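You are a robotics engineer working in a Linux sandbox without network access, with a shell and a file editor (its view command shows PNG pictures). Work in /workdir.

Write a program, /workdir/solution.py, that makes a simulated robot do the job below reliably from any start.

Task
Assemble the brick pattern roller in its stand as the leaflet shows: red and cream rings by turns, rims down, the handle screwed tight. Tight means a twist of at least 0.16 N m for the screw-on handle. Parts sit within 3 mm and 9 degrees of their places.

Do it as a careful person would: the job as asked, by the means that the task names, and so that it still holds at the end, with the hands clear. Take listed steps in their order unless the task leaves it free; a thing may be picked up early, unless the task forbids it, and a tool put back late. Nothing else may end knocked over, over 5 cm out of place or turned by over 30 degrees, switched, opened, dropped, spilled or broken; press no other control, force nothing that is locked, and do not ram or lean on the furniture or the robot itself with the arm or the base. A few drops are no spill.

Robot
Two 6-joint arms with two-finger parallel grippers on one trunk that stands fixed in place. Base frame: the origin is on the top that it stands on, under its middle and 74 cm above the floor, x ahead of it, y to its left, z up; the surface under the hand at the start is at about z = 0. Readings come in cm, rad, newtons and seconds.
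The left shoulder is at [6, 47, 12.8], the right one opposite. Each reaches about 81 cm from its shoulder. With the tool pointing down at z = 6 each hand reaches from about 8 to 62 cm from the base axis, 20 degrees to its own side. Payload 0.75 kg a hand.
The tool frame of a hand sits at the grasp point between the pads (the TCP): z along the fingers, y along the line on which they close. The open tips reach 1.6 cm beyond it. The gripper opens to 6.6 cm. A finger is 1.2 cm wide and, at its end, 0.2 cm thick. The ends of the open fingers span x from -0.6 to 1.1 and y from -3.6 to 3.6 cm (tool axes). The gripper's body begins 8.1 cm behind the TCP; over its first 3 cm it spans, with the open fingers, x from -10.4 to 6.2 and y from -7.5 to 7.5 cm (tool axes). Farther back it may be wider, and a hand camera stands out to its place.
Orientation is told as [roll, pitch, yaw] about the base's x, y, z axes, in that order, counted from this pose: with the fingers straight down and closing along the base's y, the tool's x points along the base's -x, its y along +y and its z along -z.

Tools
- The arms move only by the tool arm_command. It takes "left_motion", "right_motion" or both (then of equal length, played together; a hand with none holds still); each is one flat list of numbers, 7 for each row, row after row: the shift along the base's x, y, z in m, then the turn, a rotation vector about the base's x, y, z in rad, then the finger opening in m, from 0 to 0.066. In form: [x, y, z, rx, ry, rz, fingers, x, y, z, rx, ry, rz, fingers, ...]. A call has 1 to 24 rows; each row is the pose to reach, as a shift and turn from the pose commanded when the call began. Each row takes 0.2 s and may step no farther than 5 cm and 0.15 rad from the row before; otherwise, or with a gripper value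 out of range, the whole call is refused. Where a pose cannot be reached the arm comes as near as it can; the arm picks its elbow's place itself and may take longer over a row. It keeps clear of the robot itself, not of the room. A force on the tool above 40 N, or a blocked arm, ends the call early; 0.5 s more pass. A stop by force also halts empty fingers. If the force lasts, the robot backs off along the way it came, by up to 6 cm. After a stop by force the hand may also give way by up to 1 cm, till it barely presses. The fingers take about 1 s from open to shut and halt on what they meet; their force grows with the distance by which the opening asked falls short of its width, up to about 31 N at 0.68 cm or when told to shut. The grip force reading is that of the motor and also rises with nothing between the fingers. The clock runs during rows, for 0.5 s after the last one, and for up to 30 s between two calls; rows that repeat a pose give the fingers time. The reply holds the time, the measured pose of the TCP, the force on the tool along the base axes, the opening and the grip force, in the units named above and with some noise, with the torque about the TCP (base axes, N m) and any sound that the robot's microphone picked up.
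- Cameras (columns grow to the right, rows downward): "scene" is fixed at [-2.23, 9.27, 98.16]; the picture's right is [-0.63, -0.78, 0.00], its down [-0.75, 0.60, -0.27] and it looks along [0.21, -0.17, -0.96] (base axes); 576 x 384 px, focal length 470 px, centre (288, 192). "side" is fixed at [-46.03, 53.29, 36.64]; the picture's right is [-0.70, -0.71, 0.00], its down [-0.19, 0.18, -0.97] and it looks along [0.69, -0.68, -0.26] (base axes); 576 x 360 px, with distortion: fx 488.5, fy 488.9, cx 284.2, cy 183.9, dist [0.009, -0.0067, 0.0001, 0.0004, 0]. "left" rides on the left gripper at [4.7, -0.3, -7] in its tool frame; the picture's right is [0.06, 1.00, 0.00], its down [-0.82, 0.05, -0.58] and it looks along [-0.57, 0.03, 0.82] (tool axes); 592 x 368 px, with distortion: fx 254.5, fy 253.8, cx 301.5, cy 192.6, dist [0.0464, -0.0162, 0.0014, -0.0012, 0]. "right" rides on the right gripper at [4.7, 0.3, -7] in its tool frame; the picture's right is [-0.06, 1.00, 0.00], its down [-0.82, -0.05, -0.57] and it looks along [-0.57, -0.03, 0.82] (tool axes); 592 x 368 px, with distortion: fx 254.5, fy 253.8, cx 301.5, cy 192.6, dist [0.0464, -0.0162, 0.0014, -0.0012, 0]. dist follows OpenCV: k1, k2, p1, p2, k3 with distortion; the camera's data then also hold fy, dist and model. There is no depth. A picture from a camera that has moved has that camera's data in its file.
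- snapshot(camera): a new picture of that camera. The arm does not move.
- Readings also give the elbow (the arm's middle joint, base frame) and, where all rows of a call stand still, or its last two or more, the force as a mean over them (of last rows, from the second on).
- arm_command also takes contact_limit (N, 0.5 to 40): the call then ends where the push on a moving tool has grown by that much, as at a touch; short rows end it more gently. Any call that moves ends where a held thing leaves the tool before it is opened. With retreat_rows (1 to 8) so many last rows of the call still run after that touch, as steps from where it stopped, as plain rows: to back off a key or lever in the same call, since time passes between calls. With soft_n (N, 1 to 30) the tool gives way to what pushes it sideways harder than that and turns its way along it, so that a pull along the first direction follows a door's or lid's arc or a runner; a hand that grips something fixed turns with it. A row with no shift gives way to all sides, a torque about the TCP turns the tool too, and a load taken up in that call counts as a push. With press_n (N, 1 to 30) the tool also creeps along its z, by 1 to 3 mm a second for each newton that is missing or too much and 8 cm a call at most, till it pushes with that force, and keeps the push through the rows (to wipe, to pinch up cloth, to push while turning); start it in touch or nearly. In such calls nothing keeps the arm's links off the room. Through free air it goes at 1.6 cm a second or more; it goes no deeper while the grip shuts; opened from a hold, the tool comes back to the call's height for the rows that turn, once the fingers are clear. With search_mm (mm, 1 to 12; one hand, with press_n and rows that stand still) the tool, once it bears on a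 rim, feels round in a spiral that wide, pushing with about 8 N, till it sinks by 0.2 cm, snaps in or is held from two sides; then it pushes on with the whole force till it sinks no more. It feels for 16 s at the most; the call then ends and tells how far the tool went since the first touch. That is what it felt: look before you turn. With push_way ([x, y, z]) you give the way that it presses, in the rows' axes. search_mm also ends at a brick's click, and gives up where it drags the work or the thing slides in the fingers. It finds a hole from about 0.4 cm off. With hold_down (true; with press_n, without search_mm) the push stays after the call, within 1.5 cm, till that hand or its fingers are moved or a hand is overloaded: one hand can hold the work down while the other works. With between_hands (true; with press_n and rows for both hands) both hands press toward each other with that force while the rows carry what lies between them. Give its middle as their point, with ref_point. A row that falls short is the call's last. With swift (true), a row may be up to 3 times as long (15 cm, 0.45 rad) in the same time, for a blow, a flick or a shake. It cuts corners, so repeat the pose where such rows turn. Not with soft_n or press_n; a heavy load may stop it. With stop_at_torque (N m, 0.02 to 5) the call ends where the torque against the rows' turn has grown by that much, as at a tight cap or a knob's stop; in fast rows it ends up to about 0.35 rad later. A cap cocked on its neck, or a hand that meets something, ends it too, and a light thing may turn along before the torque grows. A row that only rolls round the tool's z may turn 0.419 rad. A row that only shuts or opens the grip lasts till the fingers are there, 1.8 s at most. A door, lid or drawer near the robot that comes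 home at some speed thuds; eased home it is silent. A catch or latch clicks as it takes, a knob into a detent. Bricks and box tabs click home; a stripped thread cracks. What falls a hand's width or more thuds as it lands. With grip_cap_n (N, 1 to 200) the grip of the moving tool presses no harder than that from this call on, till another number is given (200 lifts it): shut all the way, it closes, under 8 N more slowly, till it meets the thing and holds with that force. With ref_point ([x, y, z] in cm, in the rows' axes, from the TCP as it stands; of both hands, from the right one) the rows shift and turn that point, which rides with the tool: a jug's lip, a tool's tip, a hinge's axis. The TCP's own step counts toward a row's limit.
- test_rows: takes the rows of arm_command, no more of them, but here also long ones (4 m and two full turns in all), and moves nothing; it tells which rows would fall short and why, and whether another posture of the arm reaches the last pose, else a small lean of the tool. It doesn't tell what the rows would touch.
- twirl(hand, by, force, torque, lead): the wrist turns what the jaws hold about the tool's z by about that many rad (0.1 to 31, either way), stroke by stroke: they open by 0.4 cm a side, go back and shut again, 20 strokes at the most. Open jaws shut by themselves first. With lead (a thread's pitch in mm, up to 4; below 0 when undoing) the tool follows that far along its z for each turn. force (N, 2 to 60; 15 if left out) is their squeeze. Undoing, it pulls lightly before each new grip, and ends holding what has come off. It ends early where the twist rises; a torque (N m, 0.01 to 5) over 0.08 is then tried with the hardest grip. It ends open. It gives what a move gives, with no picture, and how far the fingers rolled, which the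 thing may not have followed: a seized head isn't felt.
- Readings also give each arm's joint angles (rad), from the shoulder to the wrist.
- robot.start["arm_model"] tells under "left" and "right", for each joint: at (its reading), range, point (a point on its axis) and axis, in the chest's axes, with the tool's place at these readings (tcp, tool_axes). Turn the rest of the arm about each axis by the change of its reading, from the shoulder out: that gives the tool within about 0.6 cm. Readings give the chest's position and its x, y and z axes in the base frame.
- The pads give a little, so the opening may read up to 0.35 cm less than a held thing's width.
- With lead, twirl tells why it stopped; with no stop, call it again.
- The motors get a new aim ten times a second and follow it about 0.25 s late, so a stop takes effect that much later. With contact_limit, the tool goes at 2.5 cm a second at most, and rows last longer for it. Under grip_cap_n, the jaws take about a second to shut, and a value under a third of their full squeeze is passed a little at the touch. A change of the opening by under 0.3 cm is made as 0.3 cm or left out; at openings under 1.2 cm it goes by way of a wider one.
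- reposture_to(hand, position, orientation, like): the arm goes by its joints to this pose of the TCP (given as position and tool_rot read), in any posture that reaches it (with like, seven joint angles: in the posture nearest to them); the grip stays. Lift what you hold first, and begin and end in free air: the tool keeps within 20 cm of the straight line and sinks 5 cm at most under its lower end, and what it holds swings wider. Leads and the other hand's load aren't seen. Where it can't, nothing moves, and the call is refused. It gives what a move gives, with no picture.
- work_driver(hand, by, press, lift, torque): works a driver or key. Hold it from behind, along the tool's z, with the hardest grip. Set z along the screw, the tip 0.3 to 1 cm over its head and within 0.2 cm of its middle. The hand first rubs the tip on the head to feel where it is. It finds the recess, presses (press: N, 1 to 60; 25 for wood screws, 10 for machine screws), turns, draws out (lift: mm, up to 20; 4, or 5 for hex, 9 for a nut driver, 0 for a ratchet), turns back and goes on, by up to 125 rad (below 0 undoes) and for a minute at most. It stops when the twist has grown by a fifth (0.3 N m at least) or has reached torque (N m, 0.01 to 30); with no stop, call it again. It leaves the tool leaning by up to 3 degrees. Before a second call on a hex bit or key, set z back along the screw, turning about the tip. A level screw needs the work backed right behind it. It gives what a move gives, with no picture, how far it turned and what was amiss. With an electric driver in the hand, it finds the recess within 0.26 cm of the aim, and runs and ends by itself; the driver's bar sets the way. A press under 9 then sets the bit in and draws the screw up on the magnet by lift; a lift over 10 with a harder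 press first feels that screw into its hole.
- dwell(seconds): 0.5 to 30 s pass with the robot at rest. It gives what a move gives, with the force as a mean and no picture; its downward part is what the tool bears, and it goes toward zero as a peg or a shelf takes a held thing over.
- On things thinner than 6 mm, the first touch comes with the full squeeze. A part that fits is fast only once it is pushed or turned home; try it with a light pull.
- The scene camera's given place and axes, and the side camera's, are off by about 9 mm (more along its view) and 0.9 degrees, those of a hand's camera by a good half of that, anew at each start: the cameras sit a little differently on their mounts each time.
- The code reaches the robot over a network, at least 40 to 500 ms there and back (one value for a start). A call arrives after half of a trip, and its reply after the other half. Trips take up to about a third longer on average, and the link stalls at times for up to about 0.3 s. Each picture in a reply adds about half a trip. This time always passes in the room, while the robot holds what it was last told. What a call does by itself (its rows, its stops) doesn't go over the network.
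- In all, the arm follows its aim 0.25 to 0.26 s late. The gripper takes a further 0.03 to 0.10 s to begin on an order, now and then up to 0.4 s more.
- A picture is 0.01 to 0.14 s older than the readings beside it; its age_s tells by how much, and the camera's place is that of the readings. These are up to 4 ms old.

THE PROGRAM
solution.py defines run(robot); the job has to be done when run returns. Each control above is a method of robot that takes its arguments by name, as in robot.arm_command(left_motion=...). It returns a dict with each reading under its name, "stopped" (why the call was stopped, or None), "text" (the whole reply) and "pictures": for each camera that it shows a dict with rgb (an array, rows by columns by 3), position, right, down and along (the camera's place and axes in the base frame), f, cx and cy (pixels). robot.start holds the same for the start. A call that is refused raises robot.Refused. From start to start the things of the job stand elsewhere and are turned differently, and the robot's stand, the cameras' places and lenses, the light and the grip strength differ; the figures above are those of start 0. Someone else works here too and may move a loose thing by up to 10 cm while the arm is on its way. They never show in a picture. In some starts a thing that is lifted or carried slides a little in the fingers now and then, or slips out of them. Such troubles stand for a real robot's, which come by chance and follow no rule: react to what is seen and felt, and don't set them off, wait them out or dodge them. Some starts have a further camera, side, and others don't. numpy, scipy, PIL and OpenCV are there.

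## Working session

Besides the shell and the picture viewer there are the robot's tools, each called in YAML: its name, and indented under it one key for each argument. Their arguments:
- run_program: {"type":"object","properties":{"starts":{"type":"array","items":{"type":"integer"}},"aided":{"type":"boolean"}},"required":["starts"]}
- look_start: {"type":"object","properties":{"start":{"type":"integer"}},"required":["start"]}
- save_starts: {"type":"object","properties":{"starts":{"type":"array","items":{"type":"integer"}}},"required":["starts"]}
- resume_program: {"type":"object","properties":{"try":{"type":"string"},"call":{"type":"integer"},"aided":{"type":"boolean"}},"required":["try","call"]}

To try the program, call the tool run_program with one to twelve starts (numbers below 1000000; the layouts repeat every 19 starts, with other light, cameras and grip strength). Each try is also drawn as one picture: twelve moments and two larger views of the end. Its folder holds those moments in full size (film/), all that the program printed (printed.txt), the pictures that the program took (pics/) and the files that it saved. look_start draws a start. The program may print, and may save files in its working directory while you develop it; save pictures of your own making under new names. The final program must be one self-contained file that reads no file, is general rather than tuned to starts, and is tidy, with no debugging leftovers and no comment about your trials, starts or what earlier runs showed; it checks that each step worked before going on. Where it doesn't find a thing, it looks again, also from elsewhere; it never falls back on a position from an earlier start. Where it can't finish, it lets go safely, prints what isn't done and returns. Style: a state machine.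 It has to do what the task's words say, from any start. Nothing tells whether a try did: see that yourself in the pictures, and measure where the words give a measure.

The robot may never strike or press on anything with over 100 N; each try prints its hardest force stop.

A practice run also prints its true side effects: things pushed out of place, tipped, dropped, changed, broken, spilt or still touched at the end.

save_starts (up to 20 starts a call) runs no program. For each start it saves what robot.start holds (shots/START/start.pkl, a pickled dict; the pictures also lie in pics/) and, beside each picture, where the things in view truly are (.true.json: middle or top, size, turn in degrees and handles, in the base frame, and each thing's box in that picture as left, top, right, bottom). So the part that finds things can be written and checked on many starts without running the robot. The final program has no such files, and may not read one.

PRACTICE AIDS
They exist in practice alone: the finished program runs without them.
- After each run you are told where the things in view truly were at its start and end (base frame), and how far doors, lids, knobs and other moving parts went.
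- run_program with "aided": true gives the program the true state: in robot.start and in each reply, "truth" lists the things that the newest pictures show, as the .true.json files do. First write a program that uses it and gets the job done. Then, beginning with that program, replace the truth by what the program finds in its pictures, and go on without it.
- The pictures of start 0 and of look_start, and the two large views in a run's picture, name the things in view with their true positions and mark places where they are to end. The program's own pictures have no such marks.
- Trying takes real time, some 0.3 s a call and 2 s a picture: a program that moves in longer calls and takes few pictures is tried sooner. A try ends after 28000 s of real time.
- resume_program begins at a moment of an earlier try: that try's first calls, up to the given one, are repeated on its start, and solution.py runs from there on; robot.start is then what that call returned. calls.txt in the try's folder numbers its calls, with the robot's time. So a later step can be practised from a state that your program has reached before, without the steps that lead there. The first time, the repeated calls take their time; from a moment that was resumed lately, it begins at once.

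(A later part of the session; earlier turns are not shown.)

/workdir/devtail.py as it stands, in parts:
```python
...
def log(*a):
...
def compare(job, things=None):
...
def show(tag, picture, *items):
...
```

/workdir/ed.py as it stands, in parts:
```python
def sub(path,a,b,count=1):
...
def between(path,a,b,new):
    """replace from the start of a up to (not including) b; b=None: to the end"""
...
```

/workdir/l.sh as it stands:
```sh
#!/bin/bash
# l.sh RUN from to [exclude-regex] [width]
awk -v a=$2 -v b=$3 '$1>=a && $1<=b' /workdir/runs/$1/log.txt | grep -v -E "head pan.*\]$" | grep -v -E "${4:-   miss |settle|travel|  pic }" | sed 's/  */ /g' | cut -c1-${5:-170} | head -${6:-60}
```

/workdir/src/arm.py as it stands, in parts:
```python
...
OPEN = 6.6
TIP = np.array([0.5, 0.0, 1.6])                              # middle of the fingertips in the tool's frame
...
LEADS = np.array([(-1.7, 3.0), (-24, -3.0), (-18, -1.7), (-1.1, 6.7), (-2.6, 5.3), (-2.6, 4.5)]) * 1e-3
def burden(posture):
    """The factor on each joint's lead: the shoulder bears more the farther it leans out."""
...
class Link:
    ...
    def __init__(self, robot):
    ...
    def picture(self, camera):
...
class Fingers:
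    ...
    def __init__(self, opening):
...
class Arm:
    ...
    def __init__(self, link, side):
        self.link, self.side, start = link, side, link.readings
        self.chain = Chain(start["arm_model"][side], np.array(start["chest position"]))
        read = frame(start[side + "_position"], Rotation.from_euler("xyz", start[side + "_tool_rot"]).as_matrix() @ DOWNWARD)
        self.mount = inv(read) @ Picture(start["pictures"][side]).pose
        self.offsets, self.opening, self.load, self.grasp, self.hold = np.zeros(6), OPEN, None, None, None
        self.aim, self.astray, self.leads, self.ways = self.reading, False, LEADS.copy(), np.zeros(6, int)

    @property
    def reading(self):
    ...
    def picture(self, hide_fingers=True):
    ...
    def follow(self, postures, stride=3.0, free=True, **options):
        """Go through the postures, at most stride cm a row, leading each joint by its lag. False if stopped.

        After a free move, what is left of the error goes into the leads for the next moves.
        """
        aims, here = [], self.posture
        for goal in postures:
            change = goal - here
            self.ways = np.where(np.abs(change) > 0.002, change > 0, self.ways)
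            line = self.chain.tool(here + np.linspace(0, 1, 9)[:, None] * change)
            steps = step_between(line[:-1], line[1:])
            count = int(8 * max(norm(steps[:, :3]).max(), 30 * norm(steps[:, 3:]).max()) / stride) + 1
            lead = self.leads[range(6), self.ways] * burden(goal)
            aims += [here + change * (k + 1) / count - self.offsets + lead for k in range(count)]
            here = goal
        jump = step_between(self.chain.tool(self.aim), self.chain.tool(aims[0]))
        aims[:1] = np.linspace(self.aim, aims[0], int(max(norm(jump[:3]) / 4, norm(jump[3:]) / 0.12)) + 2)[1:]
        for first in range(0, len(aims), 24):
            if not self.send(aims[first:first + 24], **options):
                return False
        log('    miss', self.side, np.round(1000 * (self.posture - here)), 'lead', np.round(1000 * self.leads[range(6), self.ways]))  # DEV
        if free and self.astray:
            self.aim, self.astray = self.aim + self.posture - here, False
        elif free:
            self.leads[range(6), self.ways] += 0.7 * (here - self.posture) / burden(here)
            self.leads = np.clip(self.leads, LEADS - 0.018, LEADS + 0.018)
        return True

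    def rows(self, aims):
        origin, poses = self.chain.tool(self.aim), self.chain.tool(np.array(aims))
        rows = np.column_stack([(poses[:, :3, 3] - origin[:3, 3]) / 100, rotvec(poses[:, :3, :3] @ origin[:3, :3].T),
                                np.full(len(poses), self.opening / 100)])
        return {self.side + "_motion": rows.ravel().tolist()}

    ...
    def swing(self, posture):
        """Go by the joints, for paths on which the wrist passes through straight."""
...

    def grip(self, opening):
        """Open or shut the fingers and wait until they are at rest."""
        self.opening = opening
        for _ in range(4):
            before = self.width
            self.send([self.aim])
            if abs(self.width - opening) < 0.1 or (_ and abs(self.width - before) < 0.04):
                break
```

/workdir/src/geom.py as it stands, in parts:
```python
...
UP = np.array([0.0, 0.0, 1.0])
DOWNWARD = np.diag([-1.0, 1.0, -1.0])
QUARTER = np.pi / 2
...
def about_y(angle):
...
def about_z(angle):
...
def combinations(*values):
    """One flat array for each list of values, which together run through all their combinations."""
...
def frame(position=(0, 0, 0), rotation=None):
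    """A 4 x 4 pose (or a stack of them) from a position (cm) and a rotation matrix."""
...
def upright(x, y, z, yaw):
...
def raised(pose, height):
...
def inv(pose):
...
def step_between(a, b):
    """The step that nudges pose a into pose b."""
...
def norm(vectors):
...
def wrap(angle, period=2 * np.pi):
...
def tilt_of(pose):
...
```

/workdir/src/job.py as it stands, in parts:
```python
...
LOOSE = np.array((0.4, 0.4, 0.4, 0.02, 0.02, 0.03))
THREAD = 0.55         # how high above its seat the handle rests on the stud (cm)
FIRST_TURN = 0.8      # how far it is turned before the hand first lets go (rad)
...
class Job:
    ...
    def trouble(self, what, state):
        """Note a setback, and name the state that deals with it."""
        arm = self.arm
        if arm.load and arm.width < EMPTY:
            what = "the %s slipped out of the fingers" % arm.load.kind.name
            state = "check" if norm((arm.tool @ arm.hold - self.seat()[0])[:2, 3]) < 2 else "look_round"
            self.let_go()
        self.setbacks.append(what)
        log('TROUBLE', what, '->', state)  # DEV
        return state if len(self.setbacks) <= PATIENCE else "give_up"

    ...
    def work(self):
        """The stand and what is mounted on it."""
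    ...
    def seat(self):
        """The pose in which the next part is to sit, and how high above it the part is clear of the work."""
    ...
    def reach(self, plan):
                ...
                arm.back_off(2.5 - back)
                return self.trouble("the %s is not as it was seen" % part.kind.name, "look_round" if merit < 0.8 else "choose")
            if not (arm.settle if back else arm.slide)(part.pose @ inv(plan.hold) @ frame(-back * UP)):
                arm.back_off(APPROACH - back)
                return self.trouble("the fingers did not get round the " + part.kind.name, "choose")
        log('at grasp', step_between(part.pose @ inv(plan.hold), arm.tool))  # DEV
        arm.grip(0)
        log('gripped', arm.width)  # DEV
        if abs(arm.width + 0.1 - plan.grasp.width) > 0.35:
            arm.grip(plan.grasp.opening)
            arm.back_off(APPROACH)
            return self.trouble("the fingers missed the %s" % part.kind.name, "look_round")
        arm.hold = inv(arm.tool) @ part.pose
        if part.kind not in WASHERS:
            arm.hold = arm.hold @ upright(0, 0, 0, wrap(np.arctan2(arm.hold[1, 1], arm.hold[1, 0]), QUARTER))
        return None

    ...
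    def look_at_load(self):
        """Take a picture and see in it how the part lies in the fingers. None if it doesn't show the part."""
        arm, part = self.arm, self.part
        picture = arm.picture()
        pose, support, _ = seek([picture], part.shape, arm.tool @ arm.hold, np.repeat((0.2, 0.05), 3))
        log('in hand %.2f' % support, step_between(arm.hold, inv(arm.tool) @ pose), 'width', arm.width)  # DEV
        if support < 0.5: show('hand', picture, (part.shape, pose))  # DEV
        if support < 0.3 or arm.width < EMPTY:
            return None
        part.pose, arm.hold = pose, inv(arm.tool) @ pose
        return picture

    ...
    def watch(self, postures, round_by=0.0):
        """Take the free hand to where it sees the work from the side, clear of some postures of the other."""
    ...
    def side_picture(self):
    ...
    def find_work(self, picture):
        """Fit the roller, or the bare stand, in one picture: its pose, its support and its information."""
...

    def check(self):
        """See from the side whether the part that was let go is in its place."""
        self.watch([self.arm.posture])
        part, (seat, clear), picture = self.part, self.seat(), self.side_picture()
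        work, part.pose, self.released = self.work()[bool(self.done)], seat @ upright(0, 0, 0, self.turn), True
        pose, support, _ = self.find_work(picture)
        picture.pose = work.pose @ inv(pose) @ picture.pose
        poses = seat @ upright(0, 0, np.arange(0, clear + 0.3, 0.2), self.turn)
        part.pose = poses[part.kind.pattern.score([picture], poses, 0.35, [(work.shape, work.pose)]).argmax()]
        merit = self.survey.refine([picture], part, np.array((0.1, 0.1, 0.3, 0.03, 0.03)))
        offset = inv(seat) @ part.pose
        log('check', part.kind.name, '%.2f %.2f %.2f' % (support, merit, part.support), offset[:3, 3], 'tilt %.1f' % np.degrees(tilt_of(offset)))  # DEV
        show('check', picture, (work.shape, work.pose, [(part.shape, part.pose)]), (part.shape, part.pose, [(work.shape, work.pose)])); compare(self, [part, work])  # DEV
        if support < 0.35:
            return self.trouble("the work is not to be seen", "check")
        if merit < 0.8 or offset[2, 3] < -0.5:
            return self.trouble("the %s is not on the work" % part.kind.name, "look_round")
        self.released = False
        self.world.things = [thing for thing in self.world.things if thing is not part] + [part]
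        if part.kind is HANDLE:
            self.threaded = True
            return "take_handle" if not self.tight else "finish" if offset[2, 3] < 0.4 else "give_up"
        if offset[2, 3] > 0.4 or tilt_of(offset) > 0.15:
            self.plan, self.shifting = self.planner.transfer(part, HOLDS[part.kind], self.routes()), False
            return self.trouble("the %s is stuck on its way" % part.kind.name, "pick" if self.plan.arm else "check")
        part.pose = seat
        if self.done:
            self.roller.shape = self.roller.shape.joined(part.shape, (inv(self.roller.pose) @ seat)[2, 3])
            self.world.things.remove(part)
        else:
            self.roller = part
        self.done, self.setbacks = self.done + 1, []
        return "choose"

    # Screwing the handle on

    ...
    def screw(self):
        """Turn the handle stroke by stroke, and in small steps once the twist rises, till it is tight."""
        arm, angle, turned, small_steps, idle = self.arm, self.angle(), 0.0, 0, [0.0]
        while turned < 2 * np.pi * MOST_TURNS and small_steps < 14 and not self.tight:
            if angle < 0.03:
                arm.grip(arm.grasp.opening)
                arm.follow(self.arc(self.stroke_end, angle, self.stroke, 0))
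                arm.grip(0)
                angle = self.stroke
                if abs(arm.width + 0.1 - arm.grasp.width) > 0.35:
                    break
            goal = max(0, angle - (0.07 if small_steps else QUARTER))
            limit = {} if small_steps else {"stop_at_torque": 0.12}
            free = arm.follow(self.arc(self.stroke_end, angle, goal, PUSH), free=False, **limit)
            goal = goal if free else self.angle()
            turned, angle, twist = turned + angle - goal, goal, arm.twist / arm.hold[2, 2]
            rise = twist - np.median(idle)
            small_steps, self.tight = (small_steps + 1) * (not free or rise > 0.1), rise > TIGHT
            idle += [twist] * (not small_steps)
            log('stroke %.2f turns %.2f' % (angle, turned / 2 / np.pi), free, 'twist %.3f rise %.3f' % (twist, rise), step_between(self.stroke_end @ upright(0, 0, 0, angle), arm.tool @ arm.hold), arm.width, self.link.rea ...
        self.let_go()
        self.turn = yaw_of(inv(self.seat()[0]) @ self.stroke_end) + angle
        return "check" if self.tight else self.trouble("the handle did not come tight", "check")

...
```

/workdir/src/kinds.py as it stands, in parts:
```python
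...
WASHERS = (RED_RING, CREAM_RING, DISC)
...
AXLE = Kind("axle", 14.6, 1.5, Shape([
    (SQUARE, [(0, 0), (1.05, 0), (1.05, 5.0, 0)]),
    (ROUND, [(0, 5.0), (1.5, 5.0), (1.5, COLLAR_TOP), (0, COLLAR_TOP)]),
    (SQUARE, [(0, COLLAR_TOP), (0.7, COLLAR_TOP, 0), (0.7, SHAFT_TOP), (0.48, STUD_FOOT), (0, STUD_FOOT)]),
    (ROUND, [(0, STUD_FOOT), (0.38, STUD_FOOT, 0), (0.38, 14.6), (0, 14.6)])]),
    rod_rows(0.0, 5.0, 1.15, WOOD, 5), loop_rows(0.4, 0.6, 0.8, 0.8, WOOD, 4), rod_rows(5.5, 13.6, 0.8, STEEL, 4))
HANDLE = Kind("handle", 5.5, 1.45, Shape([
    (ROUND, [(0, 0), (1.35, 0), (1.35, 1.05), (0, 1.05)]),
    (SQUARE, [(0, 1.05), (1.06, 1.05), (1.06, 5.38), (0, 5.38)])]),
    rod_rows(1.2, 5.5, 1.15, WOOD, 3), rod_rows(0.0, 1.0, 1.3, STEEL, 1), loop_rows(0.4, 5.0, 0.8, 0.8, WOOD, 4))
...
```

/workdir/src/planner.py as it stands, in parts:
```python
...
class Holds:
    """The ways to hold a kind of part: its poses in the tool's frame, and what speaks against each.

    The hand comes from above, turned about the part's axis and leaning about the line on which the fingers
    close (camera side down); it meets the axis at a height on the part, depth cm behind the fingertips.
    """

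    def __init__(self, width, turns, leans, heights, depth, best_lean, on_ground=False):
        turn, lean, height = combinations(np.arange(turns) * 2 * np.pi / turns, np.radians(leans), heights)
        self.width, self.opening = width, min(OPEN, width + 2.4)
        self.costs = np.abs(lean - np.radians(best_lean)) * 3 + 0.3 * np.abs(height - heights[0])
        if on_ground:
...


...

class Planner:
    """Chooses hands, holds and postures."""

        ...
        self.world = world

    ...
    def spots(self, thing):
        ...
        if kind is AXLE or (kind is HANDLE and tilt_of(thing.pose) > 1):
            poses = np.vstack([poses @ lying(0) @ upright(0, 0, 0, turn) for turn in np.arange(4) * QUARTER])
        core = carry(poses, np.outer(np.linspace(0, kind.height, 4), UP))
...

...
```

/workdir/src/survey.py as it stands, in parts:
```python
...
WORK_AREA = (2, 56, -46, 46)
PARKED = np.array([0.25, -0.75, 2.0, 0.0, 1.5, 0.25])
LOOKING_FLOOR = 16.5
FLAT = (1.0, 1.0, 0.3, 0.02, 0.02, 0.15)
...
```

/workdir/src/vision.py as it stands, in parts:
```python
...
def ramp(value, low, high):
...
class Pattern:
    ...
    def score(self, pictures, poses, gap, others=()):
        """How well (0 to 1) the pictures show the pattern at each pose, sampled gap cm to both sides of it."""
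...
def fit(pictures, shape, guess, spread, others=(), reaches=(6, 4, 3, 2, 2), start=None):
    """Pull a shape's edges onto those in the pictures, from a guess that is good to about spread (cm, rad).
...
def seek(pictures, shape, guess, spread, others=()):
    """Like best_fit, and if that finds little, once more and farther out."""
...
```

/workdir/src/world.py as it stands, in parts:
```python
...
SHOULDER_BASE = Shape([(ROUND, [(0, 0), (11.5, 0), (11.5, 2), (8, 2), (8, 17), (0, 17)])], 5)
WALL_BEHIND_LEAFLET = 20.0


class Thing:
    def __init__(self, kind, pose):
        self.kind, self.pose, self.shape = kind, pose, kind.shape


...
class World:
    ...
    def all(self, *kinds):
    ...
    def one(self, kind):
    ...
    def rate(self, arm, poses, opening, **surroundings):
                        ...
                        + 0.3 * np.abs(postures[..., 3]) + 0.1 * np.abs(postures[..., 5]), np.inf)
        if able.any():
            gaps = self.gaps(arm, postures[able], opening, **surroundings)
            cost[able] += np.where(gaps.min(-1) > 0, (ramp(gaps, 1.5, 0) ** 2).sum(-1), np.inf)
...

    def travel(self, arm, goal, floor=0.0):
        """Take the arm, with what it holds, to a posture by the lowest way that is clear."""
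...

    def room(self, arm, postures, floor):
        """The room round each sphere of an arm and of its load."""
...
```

```bash
cd /workdir; ./l.sh 029_start1 136 146 "   miss |  pic |STATE|settle" 190;  ./l.sh 029_start1 172 198 "   miss |  pic |STATE|travel|settle" 150; ./l.sh 029_start1 400 404 "   miss |  pic |STATE|travel|settle" 150; ./l.sh 029_start1 458 463 "   miss |  pic |STATE|travel|settle" 150; grep -E "sight 0\.[0-4]" runs/029_start1/log.txt | cut -c1-100
```

```text
138 look axle 1.20 0.70 [ 0.113 0.02 -0.025 0.003 0.003 -0.003]
138 truth axle [ 38. -35.9 1.3] err [0.18 0.09 0.34] yaw -61.0 err -2.5 tilt 96.2/96
140 at grasp [-0.01 0.041 -0.357 -0.003 0.002 -0.001]
142 gripped 1.33
144 in hand 0.75 [ 0.048 0.048 -0.015 0.001 0.002 -0.018] width 1.33
144 route 0.9209207010443456
144 travel right height 36 margin -2.38 least 0.12 [ 0.987 0.626 1.122 0.855 1.852 -2.009]
146 TROUBLE the way to the stand is blocked -> find_stand
146 travel right height 36 margin -0.46 least 4.50 [ 0.25 -0.75 2. 0. 1.5 0.25]
172 work 0.72 [-0.153 0.314 0.153 -0.009 0.004 0.004]
172 sight 0.72 0.69 [ 0.015 0.649 0.129 0.012 -0.006 0.003] [0.221 0.445 0.143 0.012 0.009 0.017]
172 fused [-0.231 0.25 0.32 0.01 -0.004 -0.011] 0.08 offset [-0.195 0.232 6.428 0.019 -0.018 0.022]
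172 truth axle [17.8 -2.2 15.3] err [ 0.15 -0.09 -0.08] yaw 83.0 err 1.4 tilt 0.9/1
172 truth stand [17.5 -2. 2.5] err [ 0.19 -0.08 -0.32] yaw -97.0 err -0.4 tilt 0.0/0
175 in hand 0.69 [ 0.086 0.01 -0.01 -0.009 -0.005 0.01 ] width 1.33
175 work 0.28 [-0.654 -0.067 2.31 0.044 -0.002 -0.004]
175 sight 0.28 0.49 [-0.577 -0.377 0.489 0.042 -0.016 -0.008] [0.485 0.092 0.321 0.025 0.031 0.038]
175 work 0.71 [ 0.104 0.091 0.546 -0.009 0.003 0.004]
175 sight 0.71 0.68 [ 0.144 0.468 -0.269 0.015 0.003 -0.005] [0.212 0.451 0.17 0.013 0.009 0.018]
183 work 0.66 [ 0.247 -0.154 -0.012 -0.009 -0.02 0.016]
183 sight 0.66 0.73 [-0.058 -0.067 -0.079 0.006 0.002 -0.013] [0.118 0.336 0.303 0.011 0.008 0.012]
183 fused [-0.074 -0.013 -0.109 0.01 0.004 -0.01 ] 0.07 offset [-0.041 0.089 4.019 0.013 -0.001 -0.002]
183 truth axle [17.5 -2.2 13. ] err [0.17 0.06 0.09] yaw 82.0 err 1.1 tilt 0.4/0
183 truth stand [17.5 -2. 2.5] err [ 0.12 -0.08 -0.21] yaw -97.0 err -0.4 tilt 0.0/0
190 lower 2.9 [ 0.019 -0.085 3.051 -0.013 0.002 0.004] [1.9, 2.4, 3.0]
191 lower 2.4 [ 0.024 -0.053 2.315 -0.008 0.001 0.001] [1.3, 2.0, 3.8]
192 lower 1.8 [-0.004 -0.068 1.836 -0.006 0.002 0.001] [1.0, 1.9, 2.3]
193 lower 1.2 [ 0.028 -0.059 1.498 -0.007 0.001 -0. ] [1.5, 1.3, 5.6]
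194 lower 0.0 [ 0.083 -0.157 0.418 -0.016 0.001 -0.001] [2.6, 3.7, 8.8]
198 work 0.67 [ 0.276 -0.174 -0.077 -0.011 -0.018 0.013]
198 check axle 0.67 1.17 0.67 [-0.025 -0.011 0.507] tilt 0.7
198 truth axle [17.5 -2. 9.1] err [ 0.16 -0.13 0.3 ] yaw 83.0 err -0.6 tilt 0.6/0
198 truth stand [17.5 -2. 2.5] err [ 0.12 -0.08 -0.21] yaw -97.0 err -0.4 tilt 0.0/0
198 TROUBLE the axle is stuck on its way -> pick
198 plan axle 5.0 right lean 20 [17.59 -2.091 2.097] [ 1.13 0.442 1.097 0.346 1.704 -1.851]
400 lower 1.1 [ 0.043 -0.019 1.136 0.006 0.001 0.002] [0.9, -1.8, 4.8]
401 lower 0.0 [-0.015 -0.061 -0.01 0.002 -0.002 0.004] [0.8, -1.3, 3.5]
404 work 0.67 [-0.055 0.142 -0.558 0.01 -0.018 0.014]
404 check cream ring 0.67 1.49 0.78 [-0.004 -0.293 0.511] tilt 1.3
404 truth cream ring [17.5 -2. 9.8] err [ 0.25 -0.34 0.67] yaw -97.0 err 2.8 tilt 1.3/0
404 truth axle [17.5 -2. 9.1] err [ 0.29 -0.04 0.11] yaw 83.0 err -0.4 tilt 0.0/0
404 TROUBLE the cream ring is stuck on its way -> pick
404 plan cream ring 2.9 right lean 20 [17.747 -2.327 9.923] [ 1.132 0.198 1.537 0.345 1.257 -1.236]
461 look red ring 0.10 0.07 [-0.037 0.107 0.134 -0.004 0. 0.041]
461 truth red ring [24.5 17.2 1.4] err [-4.7 5.13 0.12] yaw -87.0 err -1.1 tilt 3.6/0
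463 TROUBLE the red ring is not as it was seen -> look_round
163   sight 0.00 0.71 [ 0.033 -0.002 -0.006 -0.    -0.003 -0.   ] [0.469 0.432 0.441 0.021 0.022 0.0
175   sight 0.28 0.49 [-0.577 -0.377  0.489  0.042 -0.016 -0.008] [0.485 0.092 0.321 0.025 0.031 0.0
```

```bash
cd /workdir; ./l.sh 029_start4 100 175 "   miss |  pic |STATE|travel|settle|  work" 150; grep -E "sight 0\.[0-4]" runs/029_start4/log.txt | cut -c1-100; grep " stroke " runs/029_start1/log.txt | tail -5 | cut -c1-150;  grep " stroke " runs/029_start1/log.txt | sed -n 20,24p | cut -c1-150
```

```text
104 look axle 1.46 0.80 [ 0.027 -0.013 0.167 -0.001 0.001 -0.005]
104 truth axle [ 44.5 -22.2 5.7] err [-0.03 0.47 0.28] yaw -175.0 err -0.1 tilt 48.1/48
106 at grasp [ 0.116 -0.049 -0.011 0.001 0.001 0. ]
108 gripped 1.35
109 in hand 0.66 [ 0.09 -0.007 -0.055 0.008 0.008 -0.01 ] width 1.35
109 route 1.503361149660635
122 in hand 0.68 [ 0.006 -0.008 -0.015 -0. -0.001 -0.004] width 1.35
122 sight 0.00 0.76 [ 0.053 0.005 -0.066 0. -0.012 0.003] [0.47 0.43 0.428 0.021 0.022 0.033]
122 sight 0.71 0.79 [ 0.13 0.374 -0.214 0.004 0.01 -0.014] [0.385 0.05 0.225 0.007 0.012 0.022]
126 sight 0.70 0.73 [-0.128 0.411 -0.047 0.037 0.005 0.023] [0.283 0.275 0.234 0.01 0.009 0.014]
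126 fused [-0.048 0.379 -0.189 0.014 0.003 0.008] 0.08 offset [-0.173 0.192 5.586 0.008 0.014 0.002]
126 truth axle [21.2 -8.3 14.7] err [0.22 0.47 0.04] yaw -79.0 err -0.4 tilt 0.9/0
126 truth stand [21.4 -8.2 2.5] err [ 0.24 0.44 -0.02] yaw -79.0 err -0.1 tilt 0.2/0
128 in hand 0.77 [ 0.036 0.008 -0.068 -0.014 -0.013 -0.003] width 1.35
128 sight 0.00 0.77 [ 0.056 -0.004 -0.003 -0.001 -0.005 0.004] [0.461 0.419 0.429 0.021 0.022 0.033]
128 sight 0.71 0.69 [-0.069 -0.061 0.13 0.028 0.015 0.023] [0.287 0.281 0.256 0.01 0.01 0.015]
132 sight 0.72 0.79 [-0.223 0.011 -0.157 0.006 0.034 -0.022] [0.393 0.055 0.245 0.007 0.012 0.022]
132 fused [-0.094 -0.012 -0.023 0.014 0.019 0.006] 0.08 offset [-0.193 0.023 4.211 0.002 0.01 -0.004]
132 truth axle [21.2 -8.4 13.3] err [0.26 0.52 0.05] yaw -79.0 err -0.5 tilt 1.0/1
132 truth stand [21.4 -8.2 2.5] err [0.21 0.53 0.01] yaw -79.0 err -0.1 tilt 0.2/0
137 lower 2.9 [ 0.091 -0.025 3.076 0.003 -0.002 -0.006] [1.1, -0.6, 5.5]
138 lower 2.4 [ 0.24 -0.198 3.057 0.002 -0.02 -0.008] [0.6, -1.0, 10.5]
139 TROUBLE the axle did not go on -> carry
139 route 1.5128586795888053
140 in hand 0.75 [-0.156 -0.011 0.007 -0.016 0.002 -0.003] width 1.35
140 sight 0.00 0.74 [-0.024 0.001 -0. 0. 0.002 -0.001] [0.471 0.431 0.427 0.021 0.022 0.033]
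140 sight 0.72 0.82 [ 0.375 0.056 -0.05 0.003 -0.016 -0.02 ] [0.396 0.056 0.217 0.007 0.011 0.023]
144 sight 0.70 0.73 [-0.064 0.229 0.089 0.035 0.009 0.021] [0.291 0.285 0.23 0.01 0.01 0.014]
144 fused [ 0.132 0.078 0.009 0.011 -0.004 0.005] 0.09 offset [-0.054 0.111 6.068 -0.004 -0.004 0.007]
144 truth axle [21.2 -8.3 15.1] err [0.37 0.44 0.08] yaw -79.0 err 0.0 tilt 1.4/1
144 truth stand [21.4 -8.2 2.5] err [0.32 0.42 0. ] yaw -79.0 err -0.1 tilt 0.2/0
145 in hand 0.76 [ 0.003 0.003 -0.002 -0.01 0.005 -0.002] width 1.35
145 sight 0.00 0.76 [-0.005 0.001 -0. 0. 0. 0.001] [0.461 0.42 0.427 0.021 0.022 0.033]
145 sight 0.71 0.70 [-0.143 -0.097 0.17 0.03 0.014 0.016] [0.283 0.28 0.262 0.01 0.01 0.015]
149 sight 0.72 0.78 [-0.238 -0.036 -0.16 0.007 0.028 -0.028] [0.392 0.057 0.248 0.007 0.012 0.022]
149 fused [-0.159 -0.049 -0.015 0.014 0.016 -0.001] 0.08 offset [-0.24 0.048 4.23 0.01 0.023 -0.003]
149 truth axle [21.4 -8.3 13.4] err [0.18 0.5 0.07] yaw -80.0 err 0.9 tilt 0.8/1
149 truth stand [21.4 -8.2 2.5] err [0.24 0.56 0.01] yaw -79.0 err -0.1 tilt 0.2/0
155 lower 2.9 [-0.103 -0.043 2.919 0. 0.003 -0.001] [1.0, 1.6, 3.4]
156 lower 2.4 [-0.033 -0.001 2.375 0.005 0.002 -0.004] [0.6, 0.5, 4.0]
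157 lower 1.8 [-0.09 -0.051 1.809 0.002 0.005 -0.005] [1.2, 1.6, 3.0]
158 lower 1.2 [-0.07 -0.068 1.22 0.003 0.005 -0.007] [1.1, 0.5, 3.9]
159 lower 0.0 [-0.063 -0.034 -0.044 -0.001 0.005 0. ] [1.2, -0.4, 4.6]
161 check axle 0.74 1.34 0.77 [ 0.003 0.061 -0.033] tilt 0.5
161 truth axle [21.4 -8.2 9.1] err [ 0.22 0.7 -0.02] yaw -79.0 err -3.1 tilt 0.6/0
161 truth stand [21.4 -8.2 2.5] err [0.24 0.56 0.01] yaw -79.0 err -0.1 tilt 0.2/0
161 plan end disc 2.6 right lean 20 [ 38.384 -29.999 1.049] [ 0.479 0.087 1.943 -0.007 1.047 0.446]
172 look end disc 1.62 0.84 [ 0.111 0.177 -0.088 -0.008 -0.011 0.015]
172 truth end disc [ 38.6 -30.4 1. ] err [-0.02 0.58 0.37] yaw -177.0 err 0.2 tilt 15.9/14
122   sight 0.00 0.76 [ 0.053  0.005 -0.066  0.    -0.012  0.003] [0.47  0.43  0.428 0.021 0.022 0.0
128   sight 0.00 0.77 [ 0.056 -0.004 -0.003 -0.001 -0.005  0.004] [0.461 0.419 0.429 0.021 0.022 0.0
140   sight 0.00 0.74 [-0.024  0.001 -0.     0.     0.002 -0.001] [0.471 0.431 0.427 0.021 0.022 0.0
145   sight 0.00 0.76 [-0.005  0.001 -0.     0.     0.     0.001] [0.461 0.42  0.427 0.021 0.022 0.0
1189 stroke 1.52 turns 5.53 False twist 0.006 rise -0.034 [ 0.076 -0.048 -0.347 -0.004  0.002  0.   ] 2.09 [-4.4, -13.5, -3.6]
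1190 stroke 1.45 turns 5.54 True twist 0.052 rise 0.011 [ 0.037 -0.108 -0.371  0.002  0.001  0.011] 2.09 [4.7, 14.7, 7.5]
1194 stroke 0.81 turns 5.64 False twist 0.036 rise -0.006 [ 0.199 -0.047 -0.419 -0.001  0.006  0.   ] 2.09 [-3.7, -11.3, -3.7]
1195 stroke 0.74 turns 5.65 True twist 0.280 rise 0.238 [ 0.133 -0.016 -0.402  0.003 -0.001  0.039] 2.09 [5.8, 13.6, 6.6]
1196 stroke 0.67 turns 5.66 True twist 0.334 rise 0.292 [ 0.16   0.005 -0.446  0.003 -0.002  0.043] 2.09 [6.2, 13.2, 5.6]
976 stroke 1.43 turns 2.04 False twist -0.026 rise -0.061 [ 0.107 -0.117 -0.458 -0.002  0.004 -0.   ] 2.09 [-4.7, -13.7, -5.9]
977 stroke 1.36 turns 2.06 True twist 0.038 rise 0.004 [ 0.046 -0.08  -0.465 -0.    -0.002  0.011] 2.09 [5.3, 15.0, 5.7]
982 stroke 0.00 turns 2.27 True twist 0.024 rise -0.011 [ 0.145  0.125 -0.43   0.003  0.008  0.014] 2.09 [4.9, 13.4, 5.4]
991 stroke 1.51 turns 2.28 False twist -0.011 rise -0.045 [ 0.035 -0.017 -0.38   0.     0.001 -0.   ] 2.09 [-4.6, -13.7, -2.9]
992 stroke 1.44 turns 2.29 True twist 0.094 rise 0.060 [ 0.062 -0.061 -0.464 -0.004 -0.002  0.015] 2.09 [4.9, 17.2, 5.6]
```

```bash
cd /workdir; grep -B1 -E "truth (axle|cream ring).*err" runs/029_start1/log.txt | grep -E "^(198|404) .*pic"; grep -E "^251 .*pic" runs/029_start3/log.txt; python - <<'EOF'
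import glob,cv2,numpy as np,re
ims=[]
for run,t in (('029_start1',198),('029_start1',404),('029_start3',251),('029_start4',132)):
    n=[int(l.split()[2]) for l in open('runs/%s/log.txt'%run) if l.startswith('%d   pic'%t)][-1]
    im=cv2.imread(glob.glob('runs/%s/o%03d*'%(run,n))[0]); ims.append(im[60:700,340:860])
cv2.imwrite('v/m.png',cv2.resize(np.hstack(ims),None,fx=.8,fy=.8,interpolation=cv2.INTER_AREA))
EOF
```

```text
198   pic 11 check
404   pic 39 check
251   pic 27 check
251 TROUBLE the red ring is stuck on its way -> pick
251 STATE pick call 173 done 2
```

View /workdir/v/m.png

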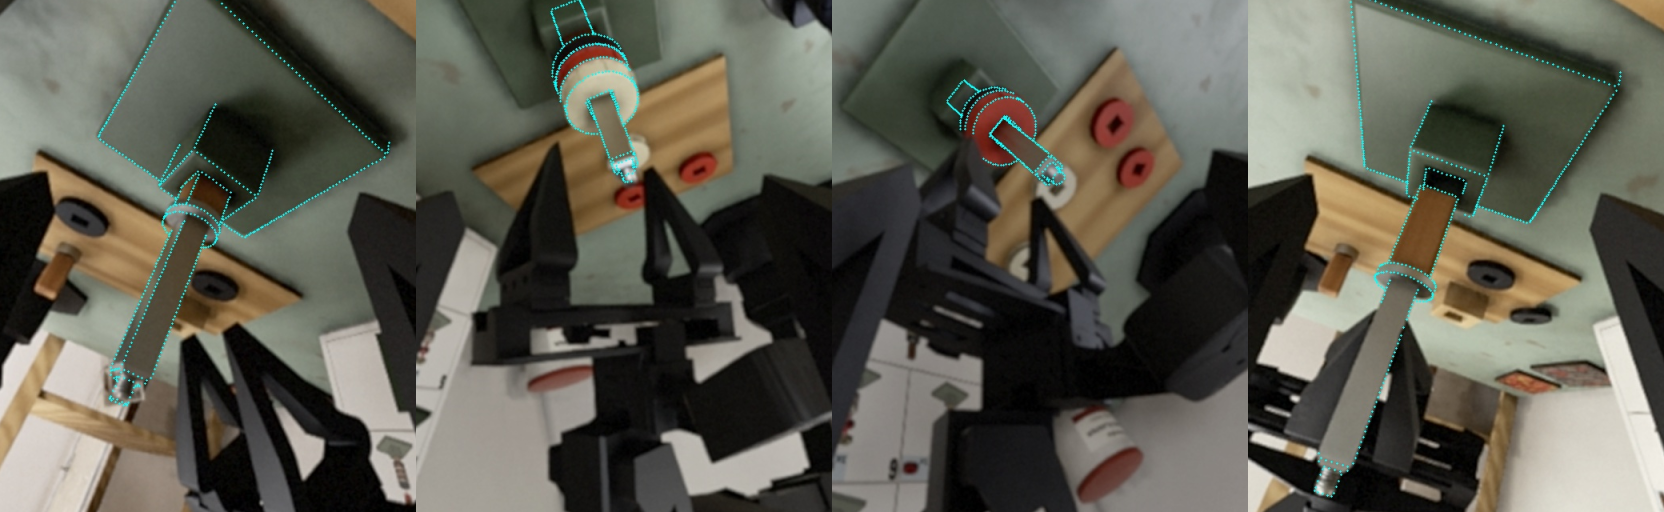

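```bash
cd /workdir; cat > e.py <<'EOF'
from ed import *
# arm: subdivide all rows, empty lists
between('src/arm.py', "        aims, here = [], self.posture\n", "        for first in range(0, len(aims), 24):", '''        aims, here = [self.aim], self.posture
        for goal in postures:
            change = goal - here
            self.ways = np.where(np.abs(change) > 0.002, change > 0, self.ways)
            count = self.strides(here, goal, stride)
            for k in range(count):
                aim = here + change * (k + 1) / count - self.offsets + self.leads[range(6), self.ways] * burden(goal)
                aims += list(np.linspace(aims[-1], aim, self.strides(aims[-1], aim, 4.0) + 1)[1:])
            here = goal
''')
sub('src/arm.py', "for first in range(0, len(aims), 24):", "for first in range(1, len(aims), 24):")
sub('src/arm.py', '''    def rows(self, aims):''', '''    def strides(self, start, goal, stride):
        """How many rows it takes between two postures, with at most stride cm or stride / 30 rad a row."""
        line = self.chain.tool(np.linspace(start, goal, 9))
        steps = step_between(line[:-1], line[1:])
        return int(8 * max(norm(steps[:, :3]).max(), 30 * norm(steps[:, 3:]).max()) / stride) + 1

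    def rows(self, aims):''')
sub('src/arm.py', '''        self.aim, self.astray, self.leads, self.ways = self.reading, False, LEADS.copy(), np.zeros(6, int)
''', '''        self.aim, self.astray, self.leads, self.ways = self.reading, False, LEADS.copy(), np.zeros(6, int)
        self.shunned = []
''')
sub('src/arm.py', '''    def grip(self, opening):''', '''    def square_up(self):
        """A square part on which the fingers have closed down to its width lies flat between them."""
        if self.grasp.square and self.width < self.grasp.width + 0.02:
            self.hold = self.hold @ upright(0, 0, 0, wrap(np.arctan2(self.hold[1, 1], self.hold[1, 0]), QUARTER))

    def grip(self, opening):''')
# world
sub('src/world.py', '''        if able.any():
            gaps =''', '''        for posture in arm.shunned:
            cost += ramp(np.abs(postures - posture).max(-1), 0.45, 0.15)
        if able.any():
            gaps =''')
between('src/world.py', "    def travel(self, arm, goal, floor=0.0):", "    def room(self", '''    def way(self, arm, start, goal, floor):
        """The lowest way between two postures that is clear, or else the least cramped one."""
        best = None
        for height in (0, 8, 12, 16, 20, 25, 30, 36):
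            ends = []
            for end in (start, goal):
                tool = arm.chain.tool(end)
                ends.append([end] + (arm.line(raised(tool, height - tool[2, 3]), end) if height > tool[2, 3] + 1 else []))
            over = np.linspace(ends[0][-1], ends[1][-1], 30)
            path = np.vstack([ends[0], over, ends[1][::-1]])
            room, slack = self.room(arm, path, floor), arm.chain.slack(path - arm.offsets)
            margin = (room - np.minimum(2.5, np.minimum(room[0], room[-1]) - 0.2)).min()
            margin = min(margin, 30 * (slack.min() - min(0, slack[0], slack[-1]) + 0.02), 0)
            if best is None or margin > best.margin + 0.05:
                best = Way(margin, margin == 0 or room.min() > -0.3, ends[0][1:], ends[1][::-1], np.abs(over[:, 4]).min() < 0.18)
            if margin == 0:
                break
        log('travel', arm.side, 'height', height, 'margin %.2f' % best.margin, best.passable, goal)  # DEV
        return best

    def travel(self, arm, goal, floor=0.0):
        """Take the arm, with what it holds, to a posture: directly or, if that is cramped, by way of its parking place."""
        legs = [self.way(arm, arm.posture, goal, floor)]
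        if legs[0].margin < -0.5:
            detour = [self.way(arm, arm.posture, PARKED, floor), self.way(arm, PARKED, goal, floor)]
            legs = detour if min(leg.margin for leg in detour) > legs[0].margin + 0.5 else legs
        return all(leg.passable for leg in legs) and all(
            arm.follow(leg.up) and arm.swing(leg.down[0]) and arm.follow(leg.down[1:]) if leg.swings
            else arm.follow(leg.up + leg.down) for leg in legs)

''')
sub('src/world.py', '''WALL_BEHIND_LEAFLET = 20.0
''', '''WALL_BEHIND_LEAFLET = 20.0
PARKED = np.array([0.25, -0.75, 2.0, 0.0, 1.5, 0.25])

# A way for an arm: how much room it lacks (cm, 0 or less), whether it will do, the postures on the way up and
# down, and whether the wrist passes through straight in between.
Way = namedtuple("Way", "margin passable up down swings")
''')
sub('src/survey.py', "PARKED = np.array([0.25, -0.75, 2.0, 0.0, 1.5, 0.25])\n", "")
sub('src/arm.py', '''        if free and self.astray:''', '''        free = free and len(aims) > 1
        if free and self.astray:''')
# holds
between('src/planner.py', "    def __init__(self, width, turns", "class Planner:", '''    def __init__(self, width, turns, leans, heights, depth, best_lean, square=True):
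        turn, lean, height = combinations(np.arange(turns) * 2 * np.pi / turns, np.radians(leans), heights)
        self.width, self.opening, self.square = width, min(OPEN, width + 2.4), square
        self.costs = np.abs(lean - np.radians(best_lean)) * 3 + 0.3 * np.abs(height - heights[0])
        if square:
            self.costs += 5 * np.abs(np.sin(2 * turn))
        else:
            height = height + 0.49 * np.abs(np.sin(lean)) + depth * np.cos(lean)
        self.poses = frame(TIP - depth * UP) @ inv(frame(np.outer(height, UP), about_z(turn) @ about_y(-lean) @ DOWNWARD))

    def fits(self, width, hold):
        """Whether the fingers' opening is that of the part in a hold, or turned flat from it."""
        across = np.abs(hold[1, :2]).sum() if self.square else 1
        return self.width - 0.45 < width < self.width * across + 0.25


HOLDS = {kind: Holds(2 * kind.radius, 24, np.arange(-20, 51, 10), [0.15], 0.35, 20, square=False) for kind in WASHERS}
HOLDS[AXLE] = Holds(1.4, 16, np.arange(-90, 91, 5), [8.0, 9.5, 11.0], 0.8, 20)
HOLDS[HANDLE] = Holds(2.2, 4, np.arange(-100, 101, 5), [3.6], 1.3, 10)
SHIFTING_HOLDS = {**HOLDS, AXLE: Holds(2.15, 16, np.r_[-130:-50:10, 60:140:10], [3.2], 0.8, 90)}
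TURNING_HOLDS = Holds(2.2, 1, np.arange(-50, 51, 5), [3.8], 1.3, 0)


''')
sub('src/planner.py', '''    close (camera side down); it meets the axis at a height on the part, depth cm behind the fingertips.
''', '''    close (camera side down); it meets the axis at a height on the part, depth cm behind the fingertips. A
    square part is best taken by its flats. For a round one, the height is that of the fingertips' lower corners.
''')
sub('src/planner.py', "for turn in np.arange(4) * QUARTER])", "for turn in np.arange(16) * QUARTER / 4])")
# job
sub('src/job.py', '''        if abs(arm.width + 0.1 - plan.grasp.width) > 0.35:
            arm.grip(plan''', '''        if not plan.grasp.fits(arm.width, plan.hold):
            arm.grip(plan''')
sub('src/job.py', '''        if part.kind not in WASHERS:
            arm.hold = arm.hold @ upright(0, 0, 0, wrap(np.arctan2(arm.hold[1, 1], arm.hold[1, 0]), QUARTER))
''', '')
sub('src/job.py', '''        picture = arm.picture()
        pose, support, _ = seek([picture], part.shape, arm.tool @ arm.hold''', '''        picture = arm.picture()
        arm.square_up()
        pose, support, _ = seek([picture], part.shape, arm.tool @ arm.hold''')
sub('src/job.py', "if abs(arm.width + 0.1 - arm.grasp.width) > 0.35:", "if not arm.grasp.fits(arm.width, arm.hold):")
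sub('src/job.py', '"stop_at_torque": 0.12', '"stop_at_torque": 0.16')
sub('src/job.py', '''        self.setbacks.append(what)
''', '''        self.setbacks.append(what)
        arm.shunned.append(arm.posture)
''')
between('src/job.py', "    def check(self):", "        self.released = False\n        self.world.things", '''    def find_released(self):
        """Look from the side for the part that was let go on the work. Gives its pose in the seat's frame, if any."""
        part, (seat, clear), picture = self.part, self.seat(), self.side_picture()
        work, part.pose = self.work()[bool(self.done)], seat @ upright(0, 0, 0, self.turn)
        pose, seen, _ = self.find_work(picture)
        picture.pose, screens, found = work.pose @ inv(pose) @ picture.pose, [(work.shape, work.pose)], []
        for height in np.arange(0, clear + 0.3, 0.2):
            pose, support, _ = fit([picture], part.shape, seat @ upright(0, 0, height, self.turn),
                                   (0.04, 0.04, 0.15, 0.025, 0.025, 0.1), screens, (4, 3, 2, 2))
            merit = 1.5 * support + 0.5 * part.kind.pattern.score([picture], pose[None], 0.35, screens)[0]
            found.append((merit - 0.05 * ((inv(seat) @ pose)[2, 3] > SEATED), pose))
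        merit, part.pose = max(found, key=lambda item: item[0])
        log('check', part.kind.name, '%.2f %.2f %.2f' % (seen, merit, found[0][0]), (inv(seat) @ part.pose)[:3, 3], 'tilt %.1f' % np.degrees(tilt_of(inv(seat) @ part.pose)))  # DEV
        show('check', picture, (work.shape, work.pose, [(part.shape, part.pose)]), (part.shape, part.pose, screens)); compare(self, [part, work])  # DEV
        return inv(seat) @ part.pose if seen > 0.35 and merit > 0.8 else None

    def check(self):
        """See whether the part that was let go is in its place; in doubt, also from another side."""
        part, seat, self.released = self.part, self.seat()[0], True
        for round_by in (self.watched_from, 0.9 - self.watched_from):
            self.watch([self.arm.posture], round_by)
            offset = self.find_released()
            if offset is not None and offset[2, 3] < SEATED + THREAD * (part.kind is HANDLE and not self.tight):
                break
        if offset is None:
            return self.trouble("the %s is not to be seen on the work" % part.kind.name, "look_round")
''')
sub('src/job.py', '"finish" if offset[2, 3] < 0.4 else "give_up"', '"finish" if offset[2, 3] < SEATED else "give_up"')
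sub('src/job.py', "if offset[2, 3] > 0.4 or tilt_of(offset) > 0.15:", "if offset[2, 3] > SEATED:")
sub('src/job.py', '''        self.done, self.setbacks = self.done + 1, []
''', '''        self.done, self.setbacks = self.done + 1, []
        for arm in self.arms:
            arm.shunned.clear()
''')
sub('src/job.py', '''THREAD = 0.55 ''', '''SEATED = 0.35         # a part that is seen higher above its seat than this is not on it (cm)
THREAD = 0.55 ''')
EOF
python e.py; python build.py; grep -n "def between" -A8 ed.py; sed -n '/def follow/,/def rows/p' src/arm.py
```

```text
1866 lines
4:def between(path,a,b,new):
5-    """replace from the start of a up to (not including) b; b=None: to the end"""
6-    path='/workdir/'+path
7-    s=open(path).read(); i=s.index(a); j=s.index(b,i) if b else len(s); open(path,'w').write(s[:i]+new+s[j:])
    def follow(self, postures, stride=3.0, free=True, **options):
        """Go through the postures, at most stride cm a row, leading each joint by its lag. False if stopped.

        After a free move, what is left of the error goes into the leads for the next moves.
        """
        aims, here = [self.aim], self.posture
        for goal in postures:
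            change = goal - here
            self.ways = np.where(np.abs(change) > 0.002, change > 0, self.ways)
            count = self.strides(here, goal, stride)
            for k in range(count):
                aim = here + change * (k + 1) / count - self.offsets + self.leads[range(6), self.ways] * burden(goal)
                aims += list(np.linspace(aims[-1], aim, self.strides(aims[-1], aim, 4.0) + 1)[1:])
            here = goal
        for first in range(1, len(aims), 24):
            if not self.send(aims[first:first + 24], **options):
                return False
        log('    miss', self.side, np.round(1000 * (self.posture - here)), 'lead', np.round(1000 * self.leads[range(6), self.ways]))  # DEV
        free = free and len(aims) > 1
        if free and self.astray:
            self.aim, self.astray = self.aim + self.posture - here, False
        elif free:
            self.leads[range(6), self.ways] += 0.7 * (here - self.posture) / burden(here)
            self.leads = np.clip(self.leads, LEADS - 0.018, LEADS + 0.018)
        return True

    def strides(self, start, goal, stride):
        """How many rows it takes between two postures, with at most stride cm or stride / 30 rad a row."""
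        line = self.chain.tool(np.linspace(start, goal, 9))
        steps = step_between(line[:-1], line[1:])
        return int(8 * max(norm(steps[:, :3]).max(), 30 * norm(steps[:, 3:]).max()) / stride) + 1

    def rows(self, aims):
```

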